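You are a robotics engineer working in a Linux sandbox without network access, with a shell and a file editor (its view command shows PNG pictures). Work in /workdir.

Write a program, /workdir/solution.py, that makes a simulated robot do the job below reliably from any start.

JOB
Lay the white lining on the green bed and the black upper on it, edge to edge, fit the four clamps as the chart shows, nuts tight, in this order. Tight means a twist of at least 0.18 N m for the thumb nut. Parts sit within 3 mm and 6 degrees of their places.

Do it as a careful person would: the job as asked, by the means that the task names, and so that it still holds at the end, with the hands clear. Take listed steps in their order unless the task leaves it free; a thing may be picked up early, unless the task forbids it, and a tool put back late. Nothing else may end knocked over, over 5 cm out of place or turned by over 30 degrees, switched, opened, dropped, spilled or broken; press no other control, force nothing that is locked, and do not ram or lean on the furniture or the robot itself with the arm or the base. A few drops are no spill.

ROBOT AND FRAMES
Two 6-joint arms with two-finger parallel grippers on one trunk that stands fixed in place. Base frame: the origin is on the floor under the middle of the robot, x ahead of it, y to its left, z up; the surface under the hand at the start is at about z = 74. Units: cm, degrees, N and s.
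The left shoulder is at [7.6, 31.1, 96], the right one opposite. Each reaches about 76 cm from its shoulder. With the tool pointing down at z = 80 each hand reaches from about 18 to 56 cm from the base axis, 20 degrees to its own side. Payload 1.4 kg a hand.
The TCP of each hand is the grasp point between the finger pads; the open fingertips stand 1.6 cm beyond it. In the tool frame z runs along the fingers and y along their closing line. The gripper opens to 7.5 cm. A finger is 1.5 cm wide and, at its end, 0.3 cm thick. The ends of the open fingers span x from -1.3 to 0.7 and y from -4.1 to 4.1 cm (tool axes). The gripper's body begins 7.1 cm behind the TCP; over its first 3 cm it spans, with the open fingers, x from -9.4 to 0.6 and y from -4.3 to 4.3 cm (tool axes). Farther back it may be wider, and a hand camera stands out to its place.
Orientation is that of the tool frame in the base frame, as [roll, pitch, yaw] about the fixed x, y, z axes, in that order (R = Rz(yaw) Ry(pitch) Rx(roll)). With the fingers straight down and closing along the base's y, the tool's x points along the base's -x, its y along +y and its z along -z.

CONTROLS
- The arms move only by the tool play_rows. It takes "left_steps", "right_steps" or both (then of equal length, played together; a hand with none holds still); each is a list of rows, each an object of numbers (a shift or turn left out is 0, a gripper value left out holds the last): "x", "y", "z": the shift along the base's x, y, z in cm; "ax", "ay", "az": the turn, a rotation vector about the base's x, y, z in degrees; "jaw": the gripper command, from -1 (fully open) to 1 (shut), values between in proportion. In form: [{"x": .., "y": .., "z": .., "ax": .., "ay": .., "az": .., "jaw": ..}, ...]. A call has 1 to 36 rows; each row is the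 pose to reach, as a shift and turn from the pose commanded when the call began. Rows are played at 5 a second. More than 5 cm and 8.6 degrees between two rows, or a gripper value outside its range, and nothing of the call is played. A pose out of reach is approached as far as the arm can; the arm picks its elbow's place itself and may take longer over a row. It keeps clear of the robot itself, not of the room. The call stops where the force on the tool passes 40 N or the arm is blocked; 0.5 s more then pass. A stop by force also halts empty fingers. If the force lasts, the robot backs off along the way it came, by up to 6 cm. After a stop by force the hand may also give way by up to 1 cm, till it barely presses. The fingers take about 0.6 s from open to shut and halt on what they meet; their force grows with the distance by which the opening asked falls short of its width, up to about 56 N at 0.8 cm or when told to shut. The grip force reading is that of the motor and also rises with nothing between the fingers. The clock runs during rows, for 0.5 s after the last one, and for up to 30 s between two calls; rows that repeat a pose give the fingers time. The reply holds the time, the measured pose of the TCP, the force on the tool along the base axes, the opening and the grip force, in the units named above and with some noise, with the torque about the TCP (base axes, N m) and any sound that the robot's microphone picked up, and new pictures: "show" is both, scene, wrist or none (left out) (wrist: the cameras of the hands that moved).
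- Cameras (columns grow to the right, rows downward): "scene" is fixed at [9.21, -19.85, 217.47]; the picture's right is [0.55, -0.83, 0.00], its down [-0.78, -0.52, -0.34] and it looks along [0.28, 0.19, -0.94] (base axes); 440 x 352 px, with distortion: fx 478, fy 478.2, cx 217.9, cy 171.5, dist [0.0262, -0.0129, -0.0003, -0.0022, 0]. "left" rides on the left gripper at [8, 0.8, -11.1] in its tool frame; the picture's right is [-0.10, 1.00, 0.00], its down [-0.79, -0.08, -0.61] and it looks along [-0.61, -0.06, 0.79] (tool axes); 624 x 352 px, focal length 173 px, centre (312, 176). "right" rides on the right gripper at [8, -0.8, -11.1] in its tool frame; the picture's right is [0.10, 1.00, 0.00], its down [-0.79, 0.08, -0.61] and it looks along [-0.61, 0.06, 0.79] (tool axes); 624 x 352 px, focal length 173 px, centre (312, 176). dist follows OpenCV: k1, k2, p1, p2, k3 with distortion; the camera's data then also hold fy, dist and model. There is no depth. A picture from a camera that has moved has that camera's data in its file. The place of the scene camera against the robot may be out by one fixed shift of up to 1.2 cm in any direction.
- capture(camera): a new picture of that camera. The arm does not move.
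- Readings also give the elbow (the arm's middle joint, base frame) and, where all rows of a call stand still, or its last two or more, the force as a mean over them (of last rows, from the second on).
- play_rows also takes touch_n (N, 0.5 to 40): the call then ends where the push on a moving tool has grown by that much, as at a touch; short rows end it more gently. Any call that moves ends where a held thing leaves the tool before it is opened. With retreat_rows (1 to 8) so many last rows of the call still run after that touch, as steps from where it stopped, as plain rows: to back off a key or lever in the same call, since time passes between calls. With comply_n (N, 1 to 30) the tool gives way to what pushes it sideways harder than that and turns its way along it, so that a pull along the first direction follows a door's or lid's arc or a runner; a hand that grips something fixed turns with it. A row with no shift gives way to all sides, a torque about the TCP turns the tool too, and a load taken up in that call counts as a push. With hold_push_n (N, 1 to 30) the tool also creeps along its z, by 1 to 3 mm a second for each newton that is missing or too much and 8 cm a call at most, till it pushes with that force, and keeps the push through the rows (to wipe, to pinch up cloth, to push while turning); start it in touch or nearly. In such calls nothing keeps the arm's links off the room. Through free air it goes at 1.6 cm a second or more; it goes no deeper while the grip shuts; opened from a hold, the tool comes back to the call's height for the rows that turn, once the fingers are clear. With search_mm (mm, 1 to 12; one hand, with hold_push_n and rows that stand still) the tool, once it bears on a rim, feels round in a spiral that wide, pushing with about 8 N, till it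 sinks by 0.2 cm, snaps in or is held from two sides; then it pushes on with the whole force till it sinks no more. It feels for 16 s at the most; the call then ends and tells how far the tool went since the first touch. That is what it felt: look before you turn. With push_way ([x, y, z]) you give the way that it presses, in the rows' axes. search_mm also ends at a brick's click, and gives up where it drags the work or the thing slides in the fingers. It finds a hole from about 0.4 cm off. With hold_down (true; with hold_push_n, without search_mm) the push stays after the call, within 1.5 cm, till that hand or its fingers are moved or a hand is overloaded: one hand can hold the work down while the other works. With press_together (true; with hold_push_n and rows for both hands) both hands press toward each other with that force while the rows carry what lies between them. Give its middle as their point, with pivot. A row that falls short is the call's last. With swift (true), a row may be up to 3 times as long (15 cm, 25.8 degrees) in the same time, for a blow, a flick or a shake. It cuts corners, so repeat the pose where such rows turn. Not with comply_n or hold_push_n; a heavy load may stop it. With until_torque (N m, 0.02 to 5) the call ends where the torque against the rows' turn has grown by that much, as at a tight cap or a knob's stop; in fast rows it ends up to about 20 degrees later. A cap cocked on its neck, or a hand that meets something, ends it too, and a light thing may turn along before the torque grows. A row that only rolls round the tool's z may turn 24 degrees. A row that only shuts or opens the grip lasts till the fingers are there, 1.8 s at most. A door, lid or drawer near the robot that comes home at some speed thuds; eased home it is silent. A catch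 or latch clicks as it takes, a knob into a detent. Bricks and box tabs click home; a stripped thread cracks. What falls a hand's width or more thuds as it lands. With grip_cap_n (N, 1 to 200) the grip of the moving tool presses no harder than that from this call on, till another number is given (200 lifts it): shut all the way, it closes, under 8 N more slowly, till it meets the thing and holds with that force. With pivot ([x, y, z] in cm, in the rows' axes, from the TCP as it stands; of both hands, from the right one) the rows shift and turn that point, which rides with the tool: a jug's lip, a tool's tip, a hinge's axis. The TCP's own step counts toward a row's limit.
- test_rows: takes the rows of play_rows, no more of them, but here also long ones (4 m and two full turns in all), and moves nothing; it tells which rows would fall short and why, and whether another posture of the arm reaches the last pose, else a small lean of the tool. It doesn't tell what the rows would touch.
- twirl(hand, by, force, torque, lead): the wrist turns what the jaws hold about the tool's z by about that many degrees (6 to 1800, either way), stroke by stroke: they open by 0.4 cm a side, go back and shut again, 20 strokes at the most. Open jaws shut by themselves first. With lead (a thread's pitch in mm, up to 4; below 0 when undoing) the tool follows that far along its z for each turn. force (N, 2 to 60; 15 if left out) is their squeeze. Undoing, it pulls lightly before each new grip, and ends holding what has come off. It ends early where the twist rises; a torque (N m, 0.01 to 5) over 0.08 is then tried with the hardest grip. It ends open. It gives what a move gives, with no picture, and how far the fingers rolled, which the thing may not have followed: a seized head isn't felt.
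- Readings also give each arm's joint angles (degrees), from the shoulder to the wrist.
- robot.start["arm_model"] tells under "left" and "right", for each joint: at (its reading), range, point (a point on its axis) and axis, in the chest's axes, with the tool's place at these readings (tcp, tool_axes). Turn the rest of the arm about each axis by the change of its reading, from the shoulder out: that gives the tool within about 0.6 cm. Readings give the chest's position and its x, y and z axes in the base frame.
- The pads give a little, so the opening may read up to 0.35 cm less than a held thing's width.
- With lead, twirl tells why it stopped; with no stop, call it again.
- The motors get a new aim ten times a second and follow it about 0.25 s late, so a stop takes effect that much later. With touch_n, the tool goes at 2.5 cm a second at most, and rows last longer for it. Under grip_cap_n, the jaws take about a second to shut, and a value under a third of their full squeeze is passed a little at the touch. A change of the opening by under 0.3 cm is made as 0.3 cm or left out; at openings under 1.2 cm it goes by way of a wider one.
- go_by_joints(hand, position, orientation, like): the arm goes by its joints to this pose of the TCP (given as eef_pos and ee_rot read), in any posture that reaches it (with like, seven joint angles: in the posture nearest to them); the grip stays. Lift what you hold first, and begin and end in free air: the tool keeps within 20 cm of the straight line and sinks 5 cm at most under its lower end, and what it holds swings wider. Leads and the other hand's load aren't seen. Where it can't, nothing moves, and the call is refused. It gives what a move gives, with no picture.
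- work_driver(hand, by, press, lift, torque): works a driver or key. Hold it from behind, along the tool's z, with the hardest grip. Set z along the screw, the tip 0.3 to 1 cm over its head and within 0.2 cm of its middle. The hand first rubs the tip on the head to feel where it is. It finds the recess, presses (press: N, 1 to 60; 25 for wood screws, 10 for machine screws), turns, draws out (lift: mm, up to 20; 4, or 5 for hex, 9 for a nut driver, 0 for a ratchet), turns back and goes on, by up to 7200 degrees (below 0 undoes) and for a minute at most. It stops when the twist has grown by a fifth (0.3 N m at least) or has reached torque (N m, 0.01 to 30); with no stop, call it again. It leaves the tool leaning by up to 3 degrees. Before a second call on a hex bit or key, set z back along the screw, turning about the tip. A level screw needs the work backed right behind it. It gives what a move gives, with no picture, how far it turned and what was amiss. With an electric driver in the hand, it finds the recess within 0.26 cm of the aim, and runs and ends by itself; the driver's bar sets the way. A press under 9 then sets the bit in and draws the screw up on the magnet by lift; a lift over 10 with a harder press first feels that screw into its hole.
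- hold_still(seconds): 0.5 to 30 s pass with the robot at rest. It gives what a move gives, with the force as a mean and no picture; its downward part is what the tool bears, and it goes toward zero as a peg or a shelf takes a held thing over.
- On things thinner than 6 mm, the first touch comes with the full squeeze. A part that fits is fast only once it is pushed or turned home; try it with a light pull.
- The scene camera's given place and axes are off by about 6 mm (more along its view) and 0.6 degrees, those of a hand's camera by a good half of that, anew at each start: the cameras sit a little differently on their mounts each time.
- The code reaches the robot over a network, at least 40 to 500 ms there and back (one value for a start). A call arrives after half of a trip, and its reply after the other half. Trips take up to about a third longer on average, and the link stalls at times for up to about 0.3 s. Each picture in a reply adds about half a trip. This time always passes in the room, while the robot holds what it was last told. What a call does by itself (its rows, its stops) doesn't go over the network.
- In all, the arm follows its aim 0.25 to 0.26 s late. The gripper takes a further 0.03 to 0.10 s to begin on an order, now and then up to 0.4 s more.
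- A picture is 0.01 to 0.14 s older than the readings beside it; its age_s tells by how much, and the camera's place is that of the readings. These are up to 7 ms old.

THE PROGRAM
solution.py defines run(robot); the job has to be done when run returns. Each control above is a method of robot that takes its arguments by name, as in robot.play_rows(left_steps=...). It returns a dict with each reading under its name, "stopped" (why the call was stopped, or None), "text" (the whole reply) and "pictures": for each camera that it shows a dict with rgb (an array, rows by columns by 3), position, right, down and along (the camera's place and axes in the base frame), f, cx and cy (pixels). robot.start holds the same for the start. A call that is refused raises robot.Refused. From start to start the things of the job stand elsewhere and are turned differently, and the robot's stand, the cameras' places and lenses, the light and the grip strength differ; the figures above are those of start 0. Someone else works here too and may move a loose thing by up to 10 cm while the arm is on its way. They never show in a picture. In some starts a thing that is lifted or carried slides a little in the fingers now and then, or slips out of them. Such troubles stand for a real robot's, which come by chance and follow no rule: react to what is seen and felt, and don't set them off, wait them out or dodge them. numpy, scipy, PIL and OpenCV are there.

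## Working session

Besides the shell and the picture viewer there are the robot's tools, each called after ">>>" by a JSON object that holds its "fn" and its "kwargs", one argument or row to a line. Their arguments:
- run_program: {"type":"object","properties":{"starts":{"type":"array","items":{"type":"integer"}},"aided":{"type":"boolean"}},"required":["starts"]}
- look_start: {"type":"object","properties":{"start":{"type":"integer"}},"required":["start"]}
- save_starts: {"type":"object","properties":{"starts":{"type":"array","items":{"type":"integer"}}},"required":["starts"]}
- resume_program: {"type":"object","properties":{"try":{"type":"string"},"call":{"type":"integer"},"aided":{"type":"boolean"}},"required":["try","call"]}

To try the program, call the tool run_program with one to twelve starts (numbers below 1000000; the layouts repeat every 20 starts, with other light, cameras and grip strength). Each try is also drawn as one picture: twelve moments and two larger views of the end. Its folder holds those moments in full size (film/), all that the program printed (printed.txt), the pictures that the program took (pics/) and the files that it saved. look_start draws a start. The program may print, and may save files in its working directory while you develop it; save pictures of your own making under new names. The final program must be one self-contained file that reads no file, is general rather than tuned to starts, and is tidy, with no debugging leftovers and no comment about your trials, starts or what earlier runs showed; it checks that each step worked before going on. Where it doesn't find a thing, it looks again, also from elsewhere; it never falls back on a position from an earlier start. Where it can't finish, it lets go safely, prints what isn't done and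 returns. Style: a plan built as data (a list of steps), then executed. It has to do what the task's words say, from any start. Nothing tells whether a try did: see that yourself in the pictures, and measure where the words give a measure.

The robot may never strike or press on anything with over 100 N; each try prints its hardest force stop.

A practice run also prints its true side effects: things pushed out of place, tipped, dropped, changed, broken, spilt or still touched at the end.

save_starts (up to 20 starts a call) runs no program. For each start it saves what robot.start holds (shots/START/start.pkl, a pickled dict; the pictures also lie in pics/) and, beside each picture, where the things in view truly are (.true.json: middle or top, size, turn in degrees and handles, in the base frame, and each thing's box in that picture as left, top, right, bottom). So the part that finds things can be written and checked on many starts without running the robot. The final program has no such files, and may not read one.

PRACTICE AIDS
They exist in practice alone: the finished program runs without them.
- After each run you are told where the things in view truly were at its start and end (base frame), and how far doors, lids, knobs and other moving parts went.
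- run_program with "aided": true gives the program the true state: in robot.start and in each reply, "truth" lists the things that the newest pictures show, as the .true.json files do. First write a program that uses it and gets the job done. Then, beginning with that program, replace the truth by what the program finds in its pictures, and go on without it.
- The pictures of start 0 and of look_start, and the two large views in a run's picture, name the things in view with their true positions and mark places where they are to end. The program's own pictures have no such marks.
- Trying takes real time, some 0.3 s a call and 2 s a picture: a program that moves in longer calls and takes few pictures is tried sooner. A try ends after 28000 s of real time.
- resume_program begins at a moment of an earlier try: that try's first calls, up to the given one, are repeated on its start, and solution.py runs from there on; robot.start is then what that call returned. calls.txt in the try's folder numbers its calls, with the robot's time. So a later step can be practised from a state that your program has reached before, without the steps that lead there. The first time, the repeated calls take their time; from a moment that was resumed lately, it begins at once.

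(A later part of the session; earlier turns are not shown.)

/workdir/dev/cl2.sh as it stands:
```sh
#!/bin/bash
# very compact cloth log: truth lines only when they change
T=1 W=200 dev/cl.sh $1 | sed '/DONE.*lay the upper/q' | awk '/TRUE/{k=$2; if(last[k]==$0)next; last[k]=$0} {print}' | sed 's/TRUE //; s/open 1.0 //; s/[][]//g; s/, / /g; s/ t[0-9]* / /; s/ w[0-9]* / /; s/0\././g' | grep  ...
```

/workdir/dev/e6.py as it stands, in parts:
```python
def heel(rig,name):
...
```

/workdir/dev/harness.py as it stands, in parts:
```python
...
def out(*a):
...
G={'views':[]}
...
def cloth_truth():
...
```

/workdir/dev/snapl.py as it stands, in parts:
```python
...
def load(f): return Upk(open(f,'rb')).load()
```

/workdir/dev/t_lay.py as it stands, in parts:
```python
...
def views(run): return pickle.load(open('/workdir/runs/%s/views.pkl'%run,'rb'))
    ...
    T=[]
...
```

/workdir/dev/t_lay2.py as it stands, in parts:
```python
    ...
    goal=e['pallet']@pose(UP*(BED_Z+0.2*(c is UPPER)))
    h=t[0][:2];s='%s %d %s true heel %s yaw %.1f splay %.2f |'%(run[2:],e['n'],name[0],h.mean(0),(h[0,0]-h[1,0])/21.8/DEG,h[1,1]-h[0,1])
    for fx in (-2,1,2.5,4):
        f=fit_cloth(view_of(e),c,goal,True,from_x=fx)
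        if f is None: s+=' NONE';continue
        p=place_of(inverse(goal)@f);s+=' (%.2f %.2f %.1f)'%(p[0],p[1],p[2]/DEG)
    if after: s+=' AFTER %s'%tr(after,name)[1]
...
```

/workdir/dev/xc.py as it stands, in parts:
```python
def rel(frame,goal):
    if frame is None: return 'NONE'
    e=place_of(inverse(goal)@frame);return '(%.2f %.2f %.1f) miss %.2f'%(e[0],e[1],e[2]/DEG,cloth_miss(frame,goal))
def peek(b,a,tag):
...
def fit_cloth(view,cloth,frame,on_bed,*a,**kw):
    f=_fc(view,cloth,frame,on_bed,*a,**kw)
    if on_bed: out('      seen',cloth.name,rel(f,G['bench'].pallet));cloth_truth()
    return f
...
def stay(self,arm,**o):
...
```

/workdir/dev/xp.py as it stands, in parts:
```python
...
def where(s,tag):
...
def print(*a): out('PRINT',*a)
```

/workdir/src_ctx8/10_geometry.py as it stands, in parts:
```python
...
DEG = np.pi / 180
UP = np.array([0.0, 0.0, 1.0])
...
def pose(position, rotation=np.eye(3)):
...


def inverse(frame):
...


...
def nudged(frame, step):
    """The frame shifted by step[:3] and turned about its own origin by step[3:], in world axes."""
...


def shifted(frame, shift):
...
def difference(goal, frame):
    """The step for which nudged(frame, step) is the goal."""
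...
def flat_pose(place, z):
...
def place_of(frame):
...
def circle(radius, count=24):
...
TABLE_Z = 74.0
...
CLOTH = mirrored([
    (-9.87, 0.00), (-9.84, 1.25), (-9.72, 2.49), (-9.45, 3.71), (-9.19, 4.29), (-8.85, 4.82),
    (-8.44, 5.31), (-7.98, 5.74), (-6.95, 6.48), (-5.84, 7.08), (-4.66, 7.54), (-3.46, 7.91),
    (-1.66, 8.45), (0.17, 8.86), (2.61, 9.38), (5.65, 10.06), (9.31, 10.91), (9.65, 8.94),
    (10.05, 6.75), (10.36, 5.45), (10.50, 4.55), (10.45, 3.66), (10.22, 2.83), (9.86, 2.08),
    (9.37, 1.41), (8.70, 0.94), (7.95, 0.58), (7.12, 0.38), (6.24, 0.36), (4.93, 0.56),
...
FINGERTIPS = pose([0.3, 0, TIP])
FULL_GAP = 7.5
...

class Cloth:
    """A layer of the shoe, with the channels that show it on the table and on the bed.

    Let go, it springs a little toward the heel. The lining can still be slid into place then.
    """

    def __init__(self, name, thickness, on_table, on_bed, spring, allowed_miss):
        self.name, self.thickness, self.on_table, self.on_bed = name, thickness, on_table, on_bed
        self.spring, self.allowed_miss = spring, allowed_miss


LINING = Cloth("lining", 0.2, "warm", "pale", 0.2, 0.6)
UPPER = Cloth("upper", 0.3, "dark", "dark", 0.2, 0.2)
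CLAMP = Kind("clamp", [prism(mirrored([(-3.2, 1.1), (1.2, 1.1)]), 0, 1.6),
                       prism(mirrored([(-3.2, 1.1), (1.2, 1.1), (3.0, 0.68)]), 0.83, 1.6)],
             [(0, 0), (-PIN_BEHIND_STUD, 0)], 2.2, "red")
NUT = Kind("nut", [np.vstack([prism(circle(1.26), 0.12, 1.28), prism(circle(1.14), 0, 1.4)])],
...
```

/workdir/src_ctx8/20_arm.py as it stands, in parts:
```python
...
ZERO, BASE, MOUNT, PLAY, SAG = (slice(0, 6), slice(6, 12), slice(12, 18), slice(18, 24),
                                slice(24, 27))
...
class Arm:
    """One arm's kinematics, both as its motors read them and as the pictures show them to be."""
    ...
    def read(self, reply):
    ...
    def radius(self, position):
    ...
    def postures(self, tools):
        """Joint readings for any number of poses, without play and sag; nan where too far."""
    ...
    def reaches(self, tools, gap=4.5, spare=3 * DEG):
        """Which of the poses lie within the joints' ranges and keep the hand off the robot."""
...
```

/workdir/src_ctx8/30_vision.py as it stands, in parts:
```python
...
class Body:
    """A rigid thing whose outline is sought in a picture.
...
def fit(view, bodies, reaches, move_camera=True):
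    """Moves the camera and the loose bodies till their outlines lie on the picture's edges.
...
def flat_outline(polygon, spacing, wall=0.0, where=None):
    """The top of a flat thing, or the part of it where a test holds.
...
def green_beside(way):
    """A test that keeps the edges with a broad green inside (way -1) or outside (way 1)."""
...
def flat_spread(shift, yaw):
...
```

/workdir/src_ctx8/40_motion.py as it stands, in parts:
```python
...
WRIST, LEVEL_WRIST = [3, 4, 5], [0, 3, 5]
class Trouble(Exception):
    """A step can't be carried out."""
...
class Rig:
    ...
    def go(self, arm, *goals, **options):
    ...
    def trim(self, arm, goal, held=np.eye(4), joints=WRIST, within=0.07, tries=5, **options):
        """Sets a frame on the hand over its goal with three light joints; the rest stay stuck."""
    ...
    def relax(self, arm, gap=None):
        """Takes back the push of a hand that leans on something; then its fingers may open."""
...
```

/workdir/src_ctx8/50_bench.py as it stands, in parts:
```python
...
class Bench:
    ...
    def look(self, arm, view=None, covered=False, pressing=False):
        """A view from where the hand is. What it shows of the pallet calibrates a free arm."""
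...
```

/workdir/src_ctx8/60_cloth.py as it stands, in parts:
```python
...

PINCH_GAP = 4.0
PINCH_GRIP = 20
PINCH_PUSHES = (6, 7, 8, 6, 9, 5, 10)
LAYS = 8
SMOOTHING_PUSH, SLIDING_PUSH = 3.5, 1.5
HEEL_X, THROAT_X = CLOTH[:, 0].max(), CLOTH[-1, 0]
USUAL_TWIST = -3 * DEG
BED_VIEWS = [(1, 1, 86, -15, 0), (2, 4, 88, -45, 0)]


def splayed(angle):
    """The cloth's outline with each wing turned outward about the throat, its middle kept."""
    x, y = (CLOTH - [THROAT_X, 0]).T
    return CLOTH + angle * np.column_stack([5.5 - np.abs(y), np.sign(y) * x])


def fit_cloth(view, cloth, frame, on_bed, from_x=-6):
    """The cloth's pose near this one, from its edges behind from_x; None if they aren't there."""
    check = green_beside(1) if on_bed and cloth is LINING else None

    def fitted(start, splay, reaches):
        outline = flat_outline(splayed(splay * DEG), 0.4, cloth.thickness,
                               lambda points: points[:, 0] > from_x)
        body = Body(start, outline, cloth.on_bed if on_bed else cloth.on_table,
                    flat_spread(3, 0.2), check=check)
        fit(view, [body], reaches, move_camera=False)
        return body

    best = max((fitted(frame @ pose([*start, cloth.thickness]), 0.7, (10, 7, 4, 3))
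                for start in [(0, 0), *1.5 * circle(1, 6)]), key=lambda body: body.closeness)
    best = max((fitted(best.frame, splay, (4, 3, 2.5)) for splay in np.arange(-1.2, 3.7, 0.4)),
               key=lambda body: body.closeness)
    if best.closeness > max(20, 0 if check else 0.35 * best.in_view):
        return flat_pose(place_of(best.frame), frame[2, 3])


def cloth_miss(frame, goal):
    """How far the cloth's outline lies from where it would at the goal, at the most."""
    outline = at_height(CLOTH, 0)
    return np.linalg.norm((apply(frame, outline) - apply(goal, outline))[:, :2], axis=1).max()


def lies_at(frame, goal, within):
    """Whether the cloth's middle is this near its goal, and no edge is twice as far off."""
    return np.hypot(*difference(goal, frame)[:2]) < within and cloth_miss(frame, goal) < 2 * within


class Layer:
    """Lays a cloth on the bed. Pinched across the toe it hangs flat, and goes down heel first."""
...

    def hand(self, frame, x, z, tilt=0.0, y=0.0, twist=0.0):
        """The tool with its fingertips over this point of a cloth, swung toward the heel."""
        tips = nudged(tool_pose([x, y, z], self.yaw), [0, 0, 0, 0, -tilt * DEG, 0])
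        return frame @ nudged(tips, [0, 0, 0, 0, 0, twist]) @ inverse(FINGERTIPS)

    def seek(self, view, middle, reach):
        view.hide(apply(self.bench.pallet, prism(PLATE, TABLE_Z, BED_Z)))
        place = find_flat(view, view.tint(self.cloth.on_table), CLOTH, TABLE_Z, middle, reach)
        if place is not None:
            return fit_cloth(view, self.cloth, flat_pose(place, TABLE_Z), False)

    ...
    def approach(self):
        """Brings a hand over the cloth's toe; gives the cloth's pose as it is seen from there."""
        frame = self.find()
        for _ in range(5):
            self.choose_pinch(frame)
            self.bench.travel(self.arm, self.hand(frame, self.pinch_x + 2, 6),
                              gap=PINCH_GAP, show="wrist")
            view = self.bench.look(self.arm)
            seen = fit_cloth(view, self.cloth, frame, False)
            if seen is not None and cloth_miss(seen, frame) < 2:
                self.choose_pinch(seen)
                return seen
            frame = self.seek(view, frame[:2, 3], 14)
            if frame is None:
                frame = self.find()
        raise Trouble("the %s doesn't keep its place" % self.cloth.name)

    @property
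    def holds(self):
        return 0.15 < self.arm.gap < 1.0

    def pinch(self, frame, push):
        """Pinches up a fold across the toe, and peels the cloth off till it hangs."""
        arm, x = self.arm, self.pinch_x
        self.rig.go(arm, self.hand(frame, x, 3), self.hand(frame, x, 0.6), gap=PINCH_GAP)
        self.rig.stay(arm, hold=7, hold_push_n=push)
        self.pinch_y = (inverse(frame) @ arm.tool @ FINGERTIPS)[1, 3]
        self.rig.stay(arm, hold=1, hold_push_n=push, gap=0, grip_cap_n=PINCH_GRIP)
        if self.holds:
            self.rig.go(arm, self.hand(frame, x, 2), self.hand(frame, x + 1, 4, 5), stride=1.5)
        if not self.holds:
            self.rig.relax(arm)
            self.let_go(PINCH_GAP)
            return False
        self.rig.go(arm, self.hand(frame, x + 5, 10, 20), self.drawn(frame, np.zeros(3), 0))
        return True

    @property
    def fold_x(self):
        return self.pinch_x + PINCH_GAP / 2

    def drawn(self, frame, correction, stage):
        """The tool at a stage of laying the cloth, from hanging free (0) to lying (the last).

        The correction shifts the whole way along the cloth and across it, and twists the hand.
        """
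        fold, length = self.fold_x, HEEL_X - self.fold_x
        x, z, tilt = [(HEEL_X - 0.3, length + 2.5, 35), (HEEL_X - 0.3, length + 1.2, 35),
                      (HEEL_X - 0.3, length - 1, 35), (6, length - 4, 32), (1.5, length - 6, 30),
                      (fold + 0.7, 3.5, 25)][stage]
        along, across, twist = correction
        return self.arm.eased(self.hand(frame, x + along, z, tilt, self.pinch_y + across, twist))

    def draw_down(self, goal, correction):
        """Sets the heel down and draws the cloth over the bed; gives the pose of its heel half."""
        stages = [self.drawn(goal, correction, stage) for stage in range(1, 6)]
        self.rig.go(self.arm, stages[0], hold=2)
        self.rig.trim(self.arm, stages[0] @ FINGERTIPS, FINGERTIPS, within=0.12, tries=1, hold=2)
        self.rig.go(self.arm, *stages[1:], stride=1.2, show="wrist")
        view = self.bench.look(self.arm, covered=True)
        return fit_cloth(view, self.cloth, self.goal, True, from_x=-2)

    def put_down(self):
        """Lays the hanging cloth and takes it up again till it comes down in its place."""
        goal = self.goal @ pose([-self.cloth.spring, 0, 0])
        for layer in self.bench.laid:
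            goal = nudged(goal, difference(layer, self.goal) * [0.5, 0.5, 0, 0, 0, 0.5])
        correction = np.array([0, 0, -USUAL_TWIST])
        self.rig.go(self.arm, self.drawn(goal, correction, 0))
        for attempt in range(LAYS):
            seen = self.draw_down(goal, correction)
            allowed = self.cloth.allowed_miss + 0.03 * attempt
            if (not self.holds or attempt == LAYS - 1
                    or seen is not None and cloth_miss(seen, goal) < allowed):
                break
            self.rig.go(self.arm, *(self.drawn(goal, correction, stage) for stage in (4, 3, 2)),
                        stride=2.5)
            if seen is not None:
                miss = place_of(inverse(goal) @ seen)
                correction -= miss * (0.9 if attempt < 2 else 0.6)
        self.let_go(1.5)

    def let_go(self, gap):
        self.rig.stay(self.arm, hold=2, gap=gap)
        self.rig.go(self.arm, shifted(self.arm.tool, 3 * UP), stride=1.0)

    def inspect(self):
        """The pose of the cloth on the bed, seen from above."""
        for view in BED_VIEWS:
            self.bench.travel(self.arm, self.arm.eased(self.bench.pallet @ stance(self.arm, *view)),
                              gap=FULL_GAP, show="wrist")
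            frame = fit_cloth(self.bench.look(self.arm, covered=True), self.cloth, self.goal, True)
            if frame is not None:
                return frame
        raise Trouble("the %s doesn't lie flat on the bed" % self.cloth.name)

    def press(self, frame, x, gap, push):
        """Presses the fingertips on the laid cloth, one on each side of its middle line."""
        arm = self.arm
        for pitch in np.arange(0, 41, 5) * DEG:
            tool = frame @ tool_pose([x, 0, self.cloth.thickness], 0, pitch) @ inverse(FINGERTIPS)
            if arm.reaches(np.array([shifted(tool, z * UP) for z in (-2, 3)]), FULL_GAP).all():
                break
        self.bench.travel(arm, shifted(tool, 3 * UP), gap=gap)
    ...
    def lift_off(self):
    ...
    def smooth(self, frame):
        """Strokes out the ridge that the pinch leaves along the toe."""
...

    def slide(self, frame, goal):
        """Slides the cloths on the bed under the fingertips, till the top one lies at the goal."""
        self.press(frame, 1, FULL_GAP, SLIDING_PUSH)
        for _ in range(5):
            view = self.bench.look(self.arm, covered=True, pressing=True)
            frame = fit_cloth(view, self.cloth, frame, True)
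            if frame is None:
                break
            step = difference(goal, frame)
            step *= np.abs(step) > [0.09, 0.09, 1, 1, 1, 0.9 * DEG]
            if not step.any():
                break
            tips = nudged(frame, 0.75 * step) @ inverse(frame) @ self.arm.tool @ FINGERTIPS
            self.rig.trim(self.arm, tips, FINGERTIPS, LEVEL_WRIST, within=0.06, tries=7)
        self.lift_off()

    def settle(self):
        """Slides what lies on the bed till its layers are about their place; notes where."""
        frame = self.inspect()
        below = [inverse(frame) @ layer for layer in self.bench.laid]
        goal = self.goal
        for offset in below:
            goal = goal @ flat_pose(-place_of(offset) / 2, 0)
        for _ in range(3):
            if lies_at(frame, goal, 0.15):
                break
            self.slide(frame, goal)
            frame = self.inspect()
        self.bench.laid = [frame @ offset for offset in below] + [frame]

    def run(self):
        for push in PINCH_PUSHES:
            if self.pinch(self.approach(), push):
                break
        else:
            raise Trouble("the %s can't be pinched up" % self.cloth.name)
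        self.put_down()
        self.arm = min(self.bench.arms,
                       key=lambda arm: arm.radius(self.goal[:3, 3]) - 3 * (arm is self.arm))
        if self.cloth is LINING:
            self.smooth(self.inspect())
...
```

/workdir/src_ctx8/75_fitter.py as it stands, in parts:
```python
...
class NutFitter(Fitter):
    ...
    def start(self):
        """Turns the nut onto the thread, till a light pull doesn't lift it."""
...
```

```bash
cd /workdir
cat > dev/t_near.py <<'EOF'
exec(open('/workdir/dev/t_lay.py').read().split("if __name__")[0])
for run,s,side in (('059_start5',5,'right'),('059_start16',16,'right'),('058_start19',19,'left')):
    e=[e for e in views(run) if e['side']==side]; e=e[8] if side=='right' else e[-1]
    a=Arm(pickle.load(open('/workdir/shots/%d/start.pkl'%s,'rb')),side);a.errors=e['errors']
    print(run,e['n'],'limits',(a.limits/DEG).round().tolist() if s==5 else '','base',a.errors[BASE][:3],'zero',a.errors[ZERO]/DEG,'now',e['joints']/DEG)
    class B: pallet=e['pallet'];laid=[];rig=None;arms=[a]
    L=Layer(B,UPPER);L.arm=a;L.pinch_x=-6;L.pinch_y=0
    f=B.pallet@pose([-3.5,-31.5,74]) if side=='right' else L.goal
    for L.yaw in (90*DEG,-90*DEG):
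        for x,z,t in ([(-4,6,0),(-6,3,0),(-6,0,0),(-5,4,5),(-1,10,20)] if side=='right' else [(10,13,35),(6,10,32),(1.5,8.5,30),(-3.3,3.5,25)]):
            T=L.hand(f,x,z,t);print('  yaw',L.yaw/DEG,x,z,t,'r %.0f'%a.radius(T[:3,3]),(a.postures(T)/DEG).round(),a.reaches(T))
EOF
python3 dev/t_near.py; tail -12 runs/058_start19/out.txt | cut -c1-200 | grep -v "^ *[~^]"
```

```text
059_start5 10 limits [[-148.0, 173.0], [-88.0, 118.0], [2.0, 175.0], [-88.0, 88.0], [2.0, 178.0], [-118.0, 118.0]] base [-2.07  1.15 -0.16] zero [-0.45  0.24  0.22 -1.2   0.51 -1.24] now [20.22 11.28 96.67 73.28 89.57 19.41]
  yaw 90.0 -4 6 0 r 17 [  7.  -2. 148.  36.  89. -81.] True
  yaw 90.0 -6 3 0 r 15 [  8.   0. 155.  26.  89. -80.] True
  yaw 90.0 -6 0 0 r 15 [  8.   9. 157.  15.  89. -80.] True
  yaw 90.0 -5 4 5 r 16 [  8.  -5. 157.  25.  90. -80.] True
  yaw 90.0 -1 10 20 r 20 [  9. -22. 155.  29.  93. -80.] True
  yaw -90.0 -4 6 0 r 17 [-20.  -0. 146.  36.  90.  72.] True
  yaw -90.0 -6 3 0 r 15 [-22.   2. 153.  26.  90.  70.] True
  yaw -90.0 -6 0 0 r 15 [-22.  11. 155.  16.  90.  70.] True
  yaw -90.0 -5 4 5 r 16 [-22.  -2. 154.  25.  88.  69.] True
  yaw -90.0 -1 10 20 r 20 [-23. -18. 153.  29.  82.  70.] True
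059_start16 10 limits  base [ 2.38 -0.53 -0.15] zero [ 0.52  0.61  0.27  0.34  2.54 -1.31] now [ 21.15   3.75 104.93  71.26  87.26  25.1 ]
  yaw 90.0 -4 6 0 r 21 [  6.  -4. 149.  35.  87. -82.] True
  yaw 90.0 -6 3 0 r 19 [  7.  -1. 156.  25.  87. -81.] True
  yaw 90.0 -6 0 0 r 19 [  7.   8. 159.  13.  87. -81.] True
  yaw 90.0 -5 4 5 r 20 [  7.  -7. 158.  24.  88. -81.] True
  yaw 90.0 -1 10 20 r 24 [  8. -24. 156.  28.  90. -81.] True
  yaw -90.0 -4 6 0 r 21 [-21.  -1. 147.  35.  88.  71.] True
  yaw -90.0 -6 3 0 r 19 [-24.   1. 154.  25.  88.  69.] True
  yaw -90.0 -6 0 0 r 19 [-24.  10. 156.  14.  88.  68.] True
  yaw -90.0 -5 4 5 r 20 [-24.  -4. 155.  23.  86.  68.] True
  yaw -90.0 -1 10 20 r 24 [-25. -20. 153.  28.  80.  68.] True
058_start19 32 limits  base [ 0.46  1.16 -0.33] zero [ 0.15  0.19 -0.75  1.21 -1.79  0.73] now [ 64.6   25.06 121.97  18.73 112.34 -33.73]
  yaw 90.0 10 13 35 r 44 [ 39.  13. 120.  18. 112. 123.] False
  yaw 90.0 6 10 32 r 40 [ 43.  12. 127.  16. 112. 127.] False
  yaw 90.0 1.5 8.5 30 r 37 [ 48.   8. 134.  16. 113. 133.] False
  yaw 90.0 -3.3 3.5 25 r 34 [ 54.  13. 141.  10. 111. 140.] False
  yaw -90.0 10 13 35 r 44 [ 50.  27. 100.  29. 117. -47.] True
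  yaw -90.0 6 10 32 r 41 [ 53.  26. 107.  26. 116. -42.] True
  yaw -90.0 1.5 8.5 30 r 37 [ 58.  23. 113.  26. 116. -36.] True
  yaw -90.0 -3.3 3.5 25 r 34 [ 63.  27. 119.  21. 113. -30.] True
    seen = self.draw_down(goal, correction)
  File "solution.py", line 1512, in draw_down
    stages = [self.drawn(goal, correction, stage) for stage in range(1, 6)]
  File "solution.py", line 1508, in drawn
    return self.arm.eased(self.hand(frame, x + along, z, tilt, self.pinch_y + across, twist))
  File "solution.py", line 441, in eased
    raise Trouble("the %s arm can't reach %s" % (self.side, tool[:3, 3].round()))
<run_path>.Trouble: the left arm can't reach [26.  5. 80.]

END 33 t102 w162
```

```bash
cd /workdir && python3 - <<'EOF'
import re
p='src/60_cloth.py';s=open(p).read()
a=s.index('PINCH_GAP = 4.0');b=s.index('def splayed')
s=s[:a]+'''PINCH_GAP = 4.0
PINCH_GRIP = 20
PINCHES, LAYS = 6, 10
SMOOTHING_PUSH, SLIDING_PUSH = 3.5, 1.5
HEEL_X, THROAT_X = CLOTH[:, 0].max(), CLOTH[-1, 0]
BED_VIEWS = [(1, 1, 86, -15, 0), (2, 4, 88, -45, 0)]


'''+s[b:]
a=s.index('def fit_cloth');b=s.index('def cloth_miss')
s=s[:a]+'''def fit_cloth(view, cloth, guesses, on_bed, from_x=-6):
    """The cloth's pose near one of these and the splay of its wings, from its edges behind from_x.

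    Gives None for both if the edges aren't there.
    """
    check = green_beside(1) if on_bed and cloth is LINING else None

    def fitted(start, splay, reaches):
        outline = flat_outline(splayed(splay), 0.4, cloth.thickness,
                               lambda points: points[:, 0] > from_x)
        body = Body(start, outline, cloth.on_bed if on_bed else cloth.on_table,
                    flat_spread(3, 0.2), check=check)
        fit(view, [body], reaches, move_camera=False)
        return body, splay

    def closest(fits):
        return max(fits, key=lambda result: result[0].closeness)

    best, _ = closest(fitted(guess @ pose(cloth.thickness * UP), 0.7 * DEG, (10, 7, 4, 3))
                      for guess in guesses)
    best, splay = closest(fitted(best.frame, splay, (8, 4, 3, 2.5))
                          for splay in np.arange(-3.2, 3.7, 0.4) * DEG)
    if best.closeness < max(20, 0 if check else 0.35 * best.in_view):
        return None, None
    return flat_pose(place_of(best.frame), guesses[0][2, 3]), splay


def round_about(frame):
    return [shifted(frame, [*shift, 0]) for shift in [(0, 0), *circle(1.5, 6)]]


def toward(goal, seen, share):
    """The motion that takes a thing from where it is seen this share of the way to its goal."""
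    return nudged(seen, share * difference(goal, seen)) @ inverse(seen)


'''+s[b:]
s=s.replace('''    """Whether the cloth's middle is this near its goal, and no edge is twice as far off."""
    return np.hypot(*difference(goal, frame)[:2]) < within and cloth_miss(frame, goal) < 2 * within
''','''    """Whether the cloth's middle is this near its goal, and no edge is much farther off."""
    return (np.hypot(*difference(goal, frame)[:2]) < within
            and cloth_miss(frame, goal) < within + 0.2)
''')
s=s.replace('''    def hand(self, frame, x, z, tilt=0.0, y=0.0, twist=0.0):''','''    def hand(self, frame, x, z, tilt=0.0, y=0.0):''')
s=s.replace('''        return frame @ nudged(tips, [0, 0, 0, 0, 0, twist]) @ inverse(FINGERTIPS)''','''        return frame @ tips @ inverse(FINGERTIPS)''')
s=s.replace('''            return fit_cloth(view, self.cloth, flat_pose(place, TABLE_Z), False)''','''            return fit_cloth(view, self.cloth, round_about(flat_pose(place, TABLE_Z)), False)[0]''')
s=s.replace('''            seen = fit_cloth(view, self.cloth, frame, False)''','''            seen, _ = fit_cloth(view, self.cloth, round_about(frame), False)''')
a=s.index('    @property\n    def holds');b=s.index('    def let_go')
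s=s[:a]+'''    @property
    def holds(self):
        return 0.15 < self.arm.gap < 0.6

    def pinch(self, frame, push):
        """Pinches up a fold across the toe, and peels the cloth off till it hangs."""
        arm, x = self.arm, self.pinch_x
        self.rig.go(arm, self.hand(frame, x, 3), self.hand(frame, x, 0.6), gap=PINCH_GAP)
        self.rig.stay(arm, hold=7, hold_push_n=push)
        self.pinch_y = (inverse(frame) @ arm.tool @ FINGERTIPS)[1, 3]
        self.rig.stay(arm, hold=1, hold_push_n=push, gap=0, grip_cap_n=PINCH_GRIP)
        if self.holds:
            self.rig.go(arm, self.hand(frame, x, 2), self.hand(frame, x + 1, 4, 5), stride=1.5)
        if not self.holds:
            self.rig.relax(arm)
            self.let_go(PINCH_GAP)
            return False
        self.rig.go(arm, self.hand(frame, x + 5, 10, 20), *self.stages(frame)[:1])
        return self.holds

    @property
    def fold_x(self):
        return self.pinch_x + PINCH_GAP / 2

    def stages(self, frame):
        """The tool's poses that lay the cloth down at this frame, from hanging free to lying."""
        length, tools = HEEL_X - self.fold_x, []
        for x, z, tilt in [(HEEL_X - 0.3, length + 2.5, 35), (HEEL_X - 0.3, length + 1.2, 35),
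                           (HEEL_X - 0.3, length - 1, 35), (6, length - 4, 32),
                           (1.5, length - 6, 30), (self.fold_x + 0.7, 3.5, 25)]:
            choices = np.array([self.hand(frame, x, z, tilt + change, self.pinch_y)
                                for change in sorted(range(-30, 21, 5), key=abs)])
            tools.append(choices[self.arm.reaches(choices, 1.5).argmax()])
        return tools

    def draw_down(self, stages):
        """Sets the heel of the hanging cloth down, and draws the rest out from there."""
        self.rig.go(self.arm, *stages[:2], hold=2)
        self.rig.trim(self.arm, stages[1] @ FINGERTIPS, FINGERTIPS, within=0.12, tries=1, hold=2)
        self.rig.go(self.arm, *stages[2:], stride=1.2, show="wrist")

    def see_wings(self, aim, fussy):
        """Where the wings lie of a cloth that was drawn down to this aim; None if it hangs awry."""
        fold = pose([self.fold_x, 0, 0])
        guesses = [aim @ fold @ flat_pose([x, 0, yaw * DEG], 0) @ inverse(fold)
                   for x in (0, 1.2) for yaw in range(-16, 17, 4)]
        view = self.bench.look(self.arm, covered=True)
        seen, splay = fit_cloth(view, self.cloth, guesses, True, self.cloth.flat_from)
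        if seen is not None and (not fussy or -1.3 * DEG < splay < 2.9 * DEG
                                 and abs(place_of(inverse(aim) @ seen)[2]) < 7.5 * DEG):
            return seen

    def put_down(self, origin, fussy):
        """Lays the hanging cloth and takes it up again till it comes down in its place.

        If it won't, it goes back to where it came from. Tells whether it is on the bed.
        """
        goal = self.goal @ pose([-self.cloth.spring, 0, 0])
        for layer in self.bench.laid:
            goal = nudged(goal, 0.75 * difference(layer, self.goal) * [1, 1, 0, 0, 0, 1])
        aim = goal
        for attempt in range(LAYS):
            stages = self.stages(aim)
            self.draw_down(stages)
            seen = self.see_wings(aim, fussy)
            allowed = self.cloth.allowed_miss + 0.015 * attempt
            if not self.holds or seen is not None and (lies_at(seen, goal, allowed)
                                                       or attempt == LAYS - 1 and not fussy):
                self.let_go(1.5)
                return seen is not None
            self.rig.go(self.arm, *stages[4:0:-1], stride=2.5)
            if seen is None:
                break
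            aim = toward(goal, seen, 0.9 if attempt < 2 else 0.6) @ aim
        self.draw_down(self.stages(origin @ pose([-1, 0, 0])))
        self.let_go(1.5)
        return False

'''+s[b:]
s=s.replace('''            frame = fit_cloth(self.bench.look(self.arm, covered=True), self.cloth, self.goal, True)
''','''            frame, _ = fit_cloth(self.bench.look(self.arm, covered=True), self.cloth,
                                 round_about(self.goal), True)
''')
a=s.index('    def slide')
s=s[:a]+'''    def slide(self, frame, goal):
        """Slides the cloths on the bed under the fingertips, till the top one lies at the goal.

        A pressing hand's camera is out of true, so only the changes in its pictures count.
        """
        self.press(frame, 1, FULL_GAP, SLIDING_PUSH)
        seen, untrue = frame, None
        for _ in range(5):
            view = self.bench.look(self.arm, covered=True, pressing=True)
            seen, _ = fit_cloth(view, self.cloth, [seen], True)
            if seen is None:
                break
            untrue = seen @ inverse(frame) if untrue is None else untrue
            step = difference(untrue @ goal, seen)
            step *= np.abs(step) > [0.07, 0.07, 1, 1, 1, 0.7 * DEG]
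            if not step.any():
                break
            tips = nudged(seen, 0.8 * step) @ inverse(seen) @ self.arm.tool @ FINGERTIPS
            self.rig.trim(self.arm, tips, FINGERTIPS, LEVEL_WRIST, within=0.06, tries=7)
        self.lift_off()

    def settle(self):
        """Slides what lies on the bed till its layers are about their place; notes where."""
        frame = self.inspect()
        below = [inverse(frame) @ layer for layer in self.bench.laid]
        goal = self.goal
        for offset in below:
            goal = goal @ flat_pose(-place_of(offset) / 2, 0)
        for within in (0.12, 0.14, 0.17, 0.2):
            if lies_at(frame, goal, within):
                break
            self.slide(frame, goal)
            frame = self.inspect()
        self.bench.laid = [frame @ offset for offset in below] + [frame]

    def run(self):
        for attempt in range(PINCHES):
            origin = self.approach()
            fussy = self.cloth is UPPER and attempt < PINCHES - 2
            if (self.pinch(origin, self.cloth.pushes[attempt % len(self.cloth.pushes)])
                    and self.put_down(origin, fussy)):
                break
        else:
            raise Trouble("the %s can't be brought onto the bed" % self.cloth.name)
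        self.arm = min(self.bench.arms,
                       key=lambda arm: arm.radius(self.goal[:3, 3]) - 3 * (arm is self.arm))
        if self.cloth is LINING:
            self.smooth(self.inspect())
        self.settle()
        if not all(lies_at(layer, self.goal, 0.3) for layer in self.bench.laid):
            print("The %s may be more than 3 mm from its place." % self.cloth.name)
'''
open(p,'w').write(s)
p='src/10_geometry.py';s=open(p).read()
a=s.index('class Cloth:');b=s.index('CLAMP = Kind')
s=s[:a]+'''class Cloth:
    """A layer of the shoe, with the channels that show it on the table and on the bed.

    It takes one of the pushes to pinch it up. While its toe is held up, it lies flat behind
    flat_from; let go, it springs a little toward the heel. Only the lining can be slid alone then.
    """

    def __init__(self, name, thickness, on_table, on_bed, pushes, flat_from, spring, allowed_miss):
        self.name, self.thickness, self.on_table, self.on_bed = name, thickness, on_table, on_bed
        self.pushes, self.flat_from = pushes, flat_from
        self.spring, self.allowed_miss = spring, allowed_miss


LINING = Cloth("lining", 0.2, "warm", "pale", (6, 7, 8), -2, 0.35, 0.5)
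UPPER = Cloth("upper", 0.3, "dark", "dark", (9, 8, 10), 2.5, 0.05, 0.11)
'''+s[b:]
open(p,'w').write(s)
p='dev/xc.py';s=open(p).read()
s=s.replace('''    if on_bed: out('      seen',cloth.name,rel(f,G['bench'].pallet));cloth_truth()''','''    if on_bed: out('      seen',cloth.name,rel(f[0],G['bench'].pallet),'' if f[1] is None else 's%.1f'%(f[1]/DEG));cloth_truth()''')
s=s.replace("return '(%.2f %.2f %.1f) miss %.2f'%(e[0],e[1],e[2]/DEG,cloth_miss(frame,goal))","return '(%.2f %.2f %.1f)'%(e[0],e[1],e[2]/DEG)")
open(p,'w').write(s)
EOF
sed -i 's/f=fit_cloth(view_of(e),c,goal,True,from_x=fx)/f,sp=fit_cloth(view_of(e),c,[goal@pose([-4,0,0])@flat_pose([x,0,y*DEG],0)@pose([4,0,0]) for x in (0,1.2) for y in range(-16,17,4)],True,from_x=fx)/; s/for fx in (-2,1,2.5,4)/for fx in ((2.5,) if name=="upper" else (-2,1,2.5))/; s/ or name==.lining.: continue/: continue/; s/>1.3:/>5:/; s/(p\[0\],p\[1\],p\[2\]\/DEG)/(p[0],p[1],p[2]\/DEG)+" s%.1f"%(sp\/DEG)/; s/05\[78\]/058/' dev/t_lay2.py; time python3 dev/t_lay2.py | sed 's/  */ /g; s/true heel//' | awk 'NR%2==0 || /AFTER/' | cut -c1-150; grep -n "Layer" dev/xp.py
```

```text
8_start13 31 l  [-0.2 -0.22] yaw -0.5 splay 0.20 | (0.10 -0.33 0.8) s0.4 (0.09 -0.32 0.7) s0.4 (0.07 -0.28 0.4) s0.4 AFTER [ 0.2 -0.22]
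8_start13 151 u  [-0.5 3.93] yaw 16.8 splay 1.10 | (0.42 2.00 14.1) s3.2
8_start13 158 u  [-0.6 4.23] yaw 17.3 splay 0.90 | (0.36 2.23 14.6) s3.2
8_start13 166 u  [-0.65 4.28] yaw 18.1 splay 0.80 | (0.30 2.28 14.9) s3.2
8_start13 173 u  [-0.8 4.28] yaw 17.3 splay 0.80 | (0.18 2.43 13.8) s2.8 AFTER [2. 2.08]
8_start19 32 l  [-0.65 0.58] yaw 3.4 splay 1.40 | (1.12 -0.52 13.7) s0.4 (0.03 -0.07 3.9) s2.0 (0.03 -0.09 4.0) s2.0
8_start2 32 l  [-0.5 -0.27] yaw -3.2 splay 0.30 | (-0.33 0.24 -2.9) s0.4 (-0.34 0.25 -3.0) s0.4 (-0.34 0.28 -3.1) s0.4
8_start2 36 l  [-0.5 0.08] yaw -1.6 splay 0.20 | (-0.34 0.31 -1.1) s0.4 (-0.35 0.31 -1.1) s0.4 (-0.36 0.31 -1.1) s0.4 AFTER [0.3 0.18]
8_start2 116 u  [0.6 2.48] yaw 11.0 splay -0.00 | (0.90 1.03 10.0) s0.8
8_start2 124 u  [-0.45 -0.32] yaw 1.8 splay 0.60 | (-0.23 -0.44 1.6) s0.8
8_start2 128 u  [-0.45 -0.27] yaw 0.8 splay 0.50 | (-0.24 -0.18 0.5) s0.8 AFTER [-0.2 -0.42]
8_start3 28 l  [ 0.25 -1.57] yaw -2.4 splay -1.90 | (1.58 -0.30 -4.6) s-1.2 (1.70 -0.24 -4.2) s-1.6 (1.45 -0.13 -6.2) s-1.2
8_start3 35 l  [-0.7 -0.07] yaw 0.5 splay 0.30 | (-0.28 -0.21 2.0) s0.8 (-0.32 -0.16 1.5) s0.8 (-0.33 -0.13 1.4) s0.8 AFTER [-0.2 0.08]
8_start3 121 u  [-0.2 -0.22] yaw 4.2 splay 0.40 | (0.00 -0.66 3.7) s0.8
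8_start3 125 u  [-0.5 -0.47] yaw 1.1 splay 0.50 | (-0.28 -0.36 0.5) s0.8 AFTER [-0.2 -0.72]
8_start4 28 l  [ 0.55 -1.57] yaw -7.1 splay 0.10 | (0.99 -0.67 -5.8) s0.4 (0.90 -0.64 -6.1) s0.4 (0.86 -0.59 -6.5) s0.4
8_start4 36 l  [-0.25 -0.12] yaw -1.8 splay 0.20 | (0.01 0.06 -1.3) s0.4 (-0.01 0.08 -1.4) s0.4 (-0.02 0.08 -1.5) s0.4 AFTER [0.4 0.08]
8_start4 108 u  [-0.45 -0.07] yaw -1.8 splay -0.70 | (0.28 0.02 3.8) s-2.8
8_start4 115 u  [-0.5 0.23] yaw 2.6 splay -1.10 | (-0.51 0.07 1.0) s-1.6
8_start4 122 u  [-0.25 -0.37] yaw 0.8 splay -1.10 | (-0.24 -0.28 -0.7) s-2.0
8_start4 129 u  [ 0.05 -0.52] yaw 0.3 splay -1.40 | (-0.00 -0.32 -2.0) s-2.0 AFTER [ 0.8 -0.92]
8_start9 31 l  [-0.5 0.03] yaw -2.6 splay 0.30 | (-0.34 0.34 -1.9) s0.8 (-0.34 0.34 -1.9) s0.8 (-0.35 0.38 -2.3) s0.8
8_start9 35 l  [-0.2 0.18] yaw -1.6 splay 0.40 | (0.03 0.24 -0.4) s0.8 (0.02 0.24 -0.4) s0.8 (0.02 0.26 -0.6) s0.8 AFTER [0.5 0.28]
8_start9 112 u  [ 0.95 -0.17] yaw 1.8 splay 0.10 | (0.92 -0.36 1.1) s0.4
8_start9 120 u  [-0.25 -0.17] yaw -0.3 splay 0.10 | (-0.14 -0.07 -0.6) s0.4 AFTER [-0.1 -0.12]
38:wrap(Layer,'slide',lambda s,r,*a:out(stamp(),'SLID cloth'))
39:wrap(Layer,'smooth',lambda s,r,*a:out(stamp(),'SMOOTHED'))
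40:wrap(Layer,'put_down',lambda s,r,*a:out(stamp(),'LET GO'))
real	0m18.234s
user	0m17.241s
sys	0m0.448s
```

```bash
cd /workdir && python3 - <<'EOF'
p='src/10_geometry.py';s=open(p).read()
a=s.index('class Cloth:');b=s.index('CLAMP = Kind')
s=s[:a]+'''class Cloth:
    """A layer of the shoe, with the channels that show it on the table and on the bed.

    It takes one of the pushes to pinch it up. Let go, it springs a little toward the heel.
    The lining can still be slid into place then, but the upper only together with it.
    """

    def __init__(self, name, thickness, on_table, on_bed, pushes, spring, allowed_miss):
        self.name, self.thickness, self.on_table, self.on_bed = name, thickness, on_table, on_bed
        self.pushes, self.spring, self.allowed_miss = pushes, spring, allowed_miss


LINING = Cloth("lining", 0.2, "warm", "pale", (6, 7, 8), 0.35, 0.5)
UPPER = Cloth("upper", 0.3, "dark", "dark", (9, 8, 10), 0.05, 0.11)
'''+s[b:]
open(p,'w').write(s)
p='src/60_cloth.py';s=open(p).read()
s=s.replace("guesses, True, self.cloth.flat_from)","guesses, True, from_x=2.5)")
s=s.replace("*self.stages(frame)[:1])","self.stages(frame)[0])")
open(p,'w').write(s)
EOF
cat > dev/cs.sh <<'EOF'
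#!/bin/bash
# one line per lay of the upper, and the end state
for d in /workdir/runs/$1_*; do echo "== ${d#*_}: $(dev/cl2.sh $d | awk '/lay the lining/{printf "L@%s ",$2;p=1} /PINCH/{printf "P%s/%s ",$7,$5} p&&/seen upper/{$1=$2=$3="";printf "%s",$0} /SLID/{printf " SLID "} /LET GO/{printf " LETGO "} /lay the upper/{printf " U@%s",$2} /PRINT|Trouble|Error/{printf " %s",$0}' | sed 's/  */ /g')"
grep -A2 "DONE.*lay the upper" $d/out.txt | tail -2 | sed 's/TRUE //; s/\[7[0-9.]* .*top/top/; s/open 1.0 //; s/[][]//g; s/, / /g; s/\b0\././g; s/  */ /g' | tr '\n' '|'; echo; done
EOF
chmod +x dev/cs.sh; sed -i "s/^STOP=.*/STOP='find the clamps and nuts'/" dev/x20.py; python3 build.py 99 dev/harness.py dev/xc.py dev/xp.py dev/x20.py && python3 -c "import solution"
```

```text
(no output)
```

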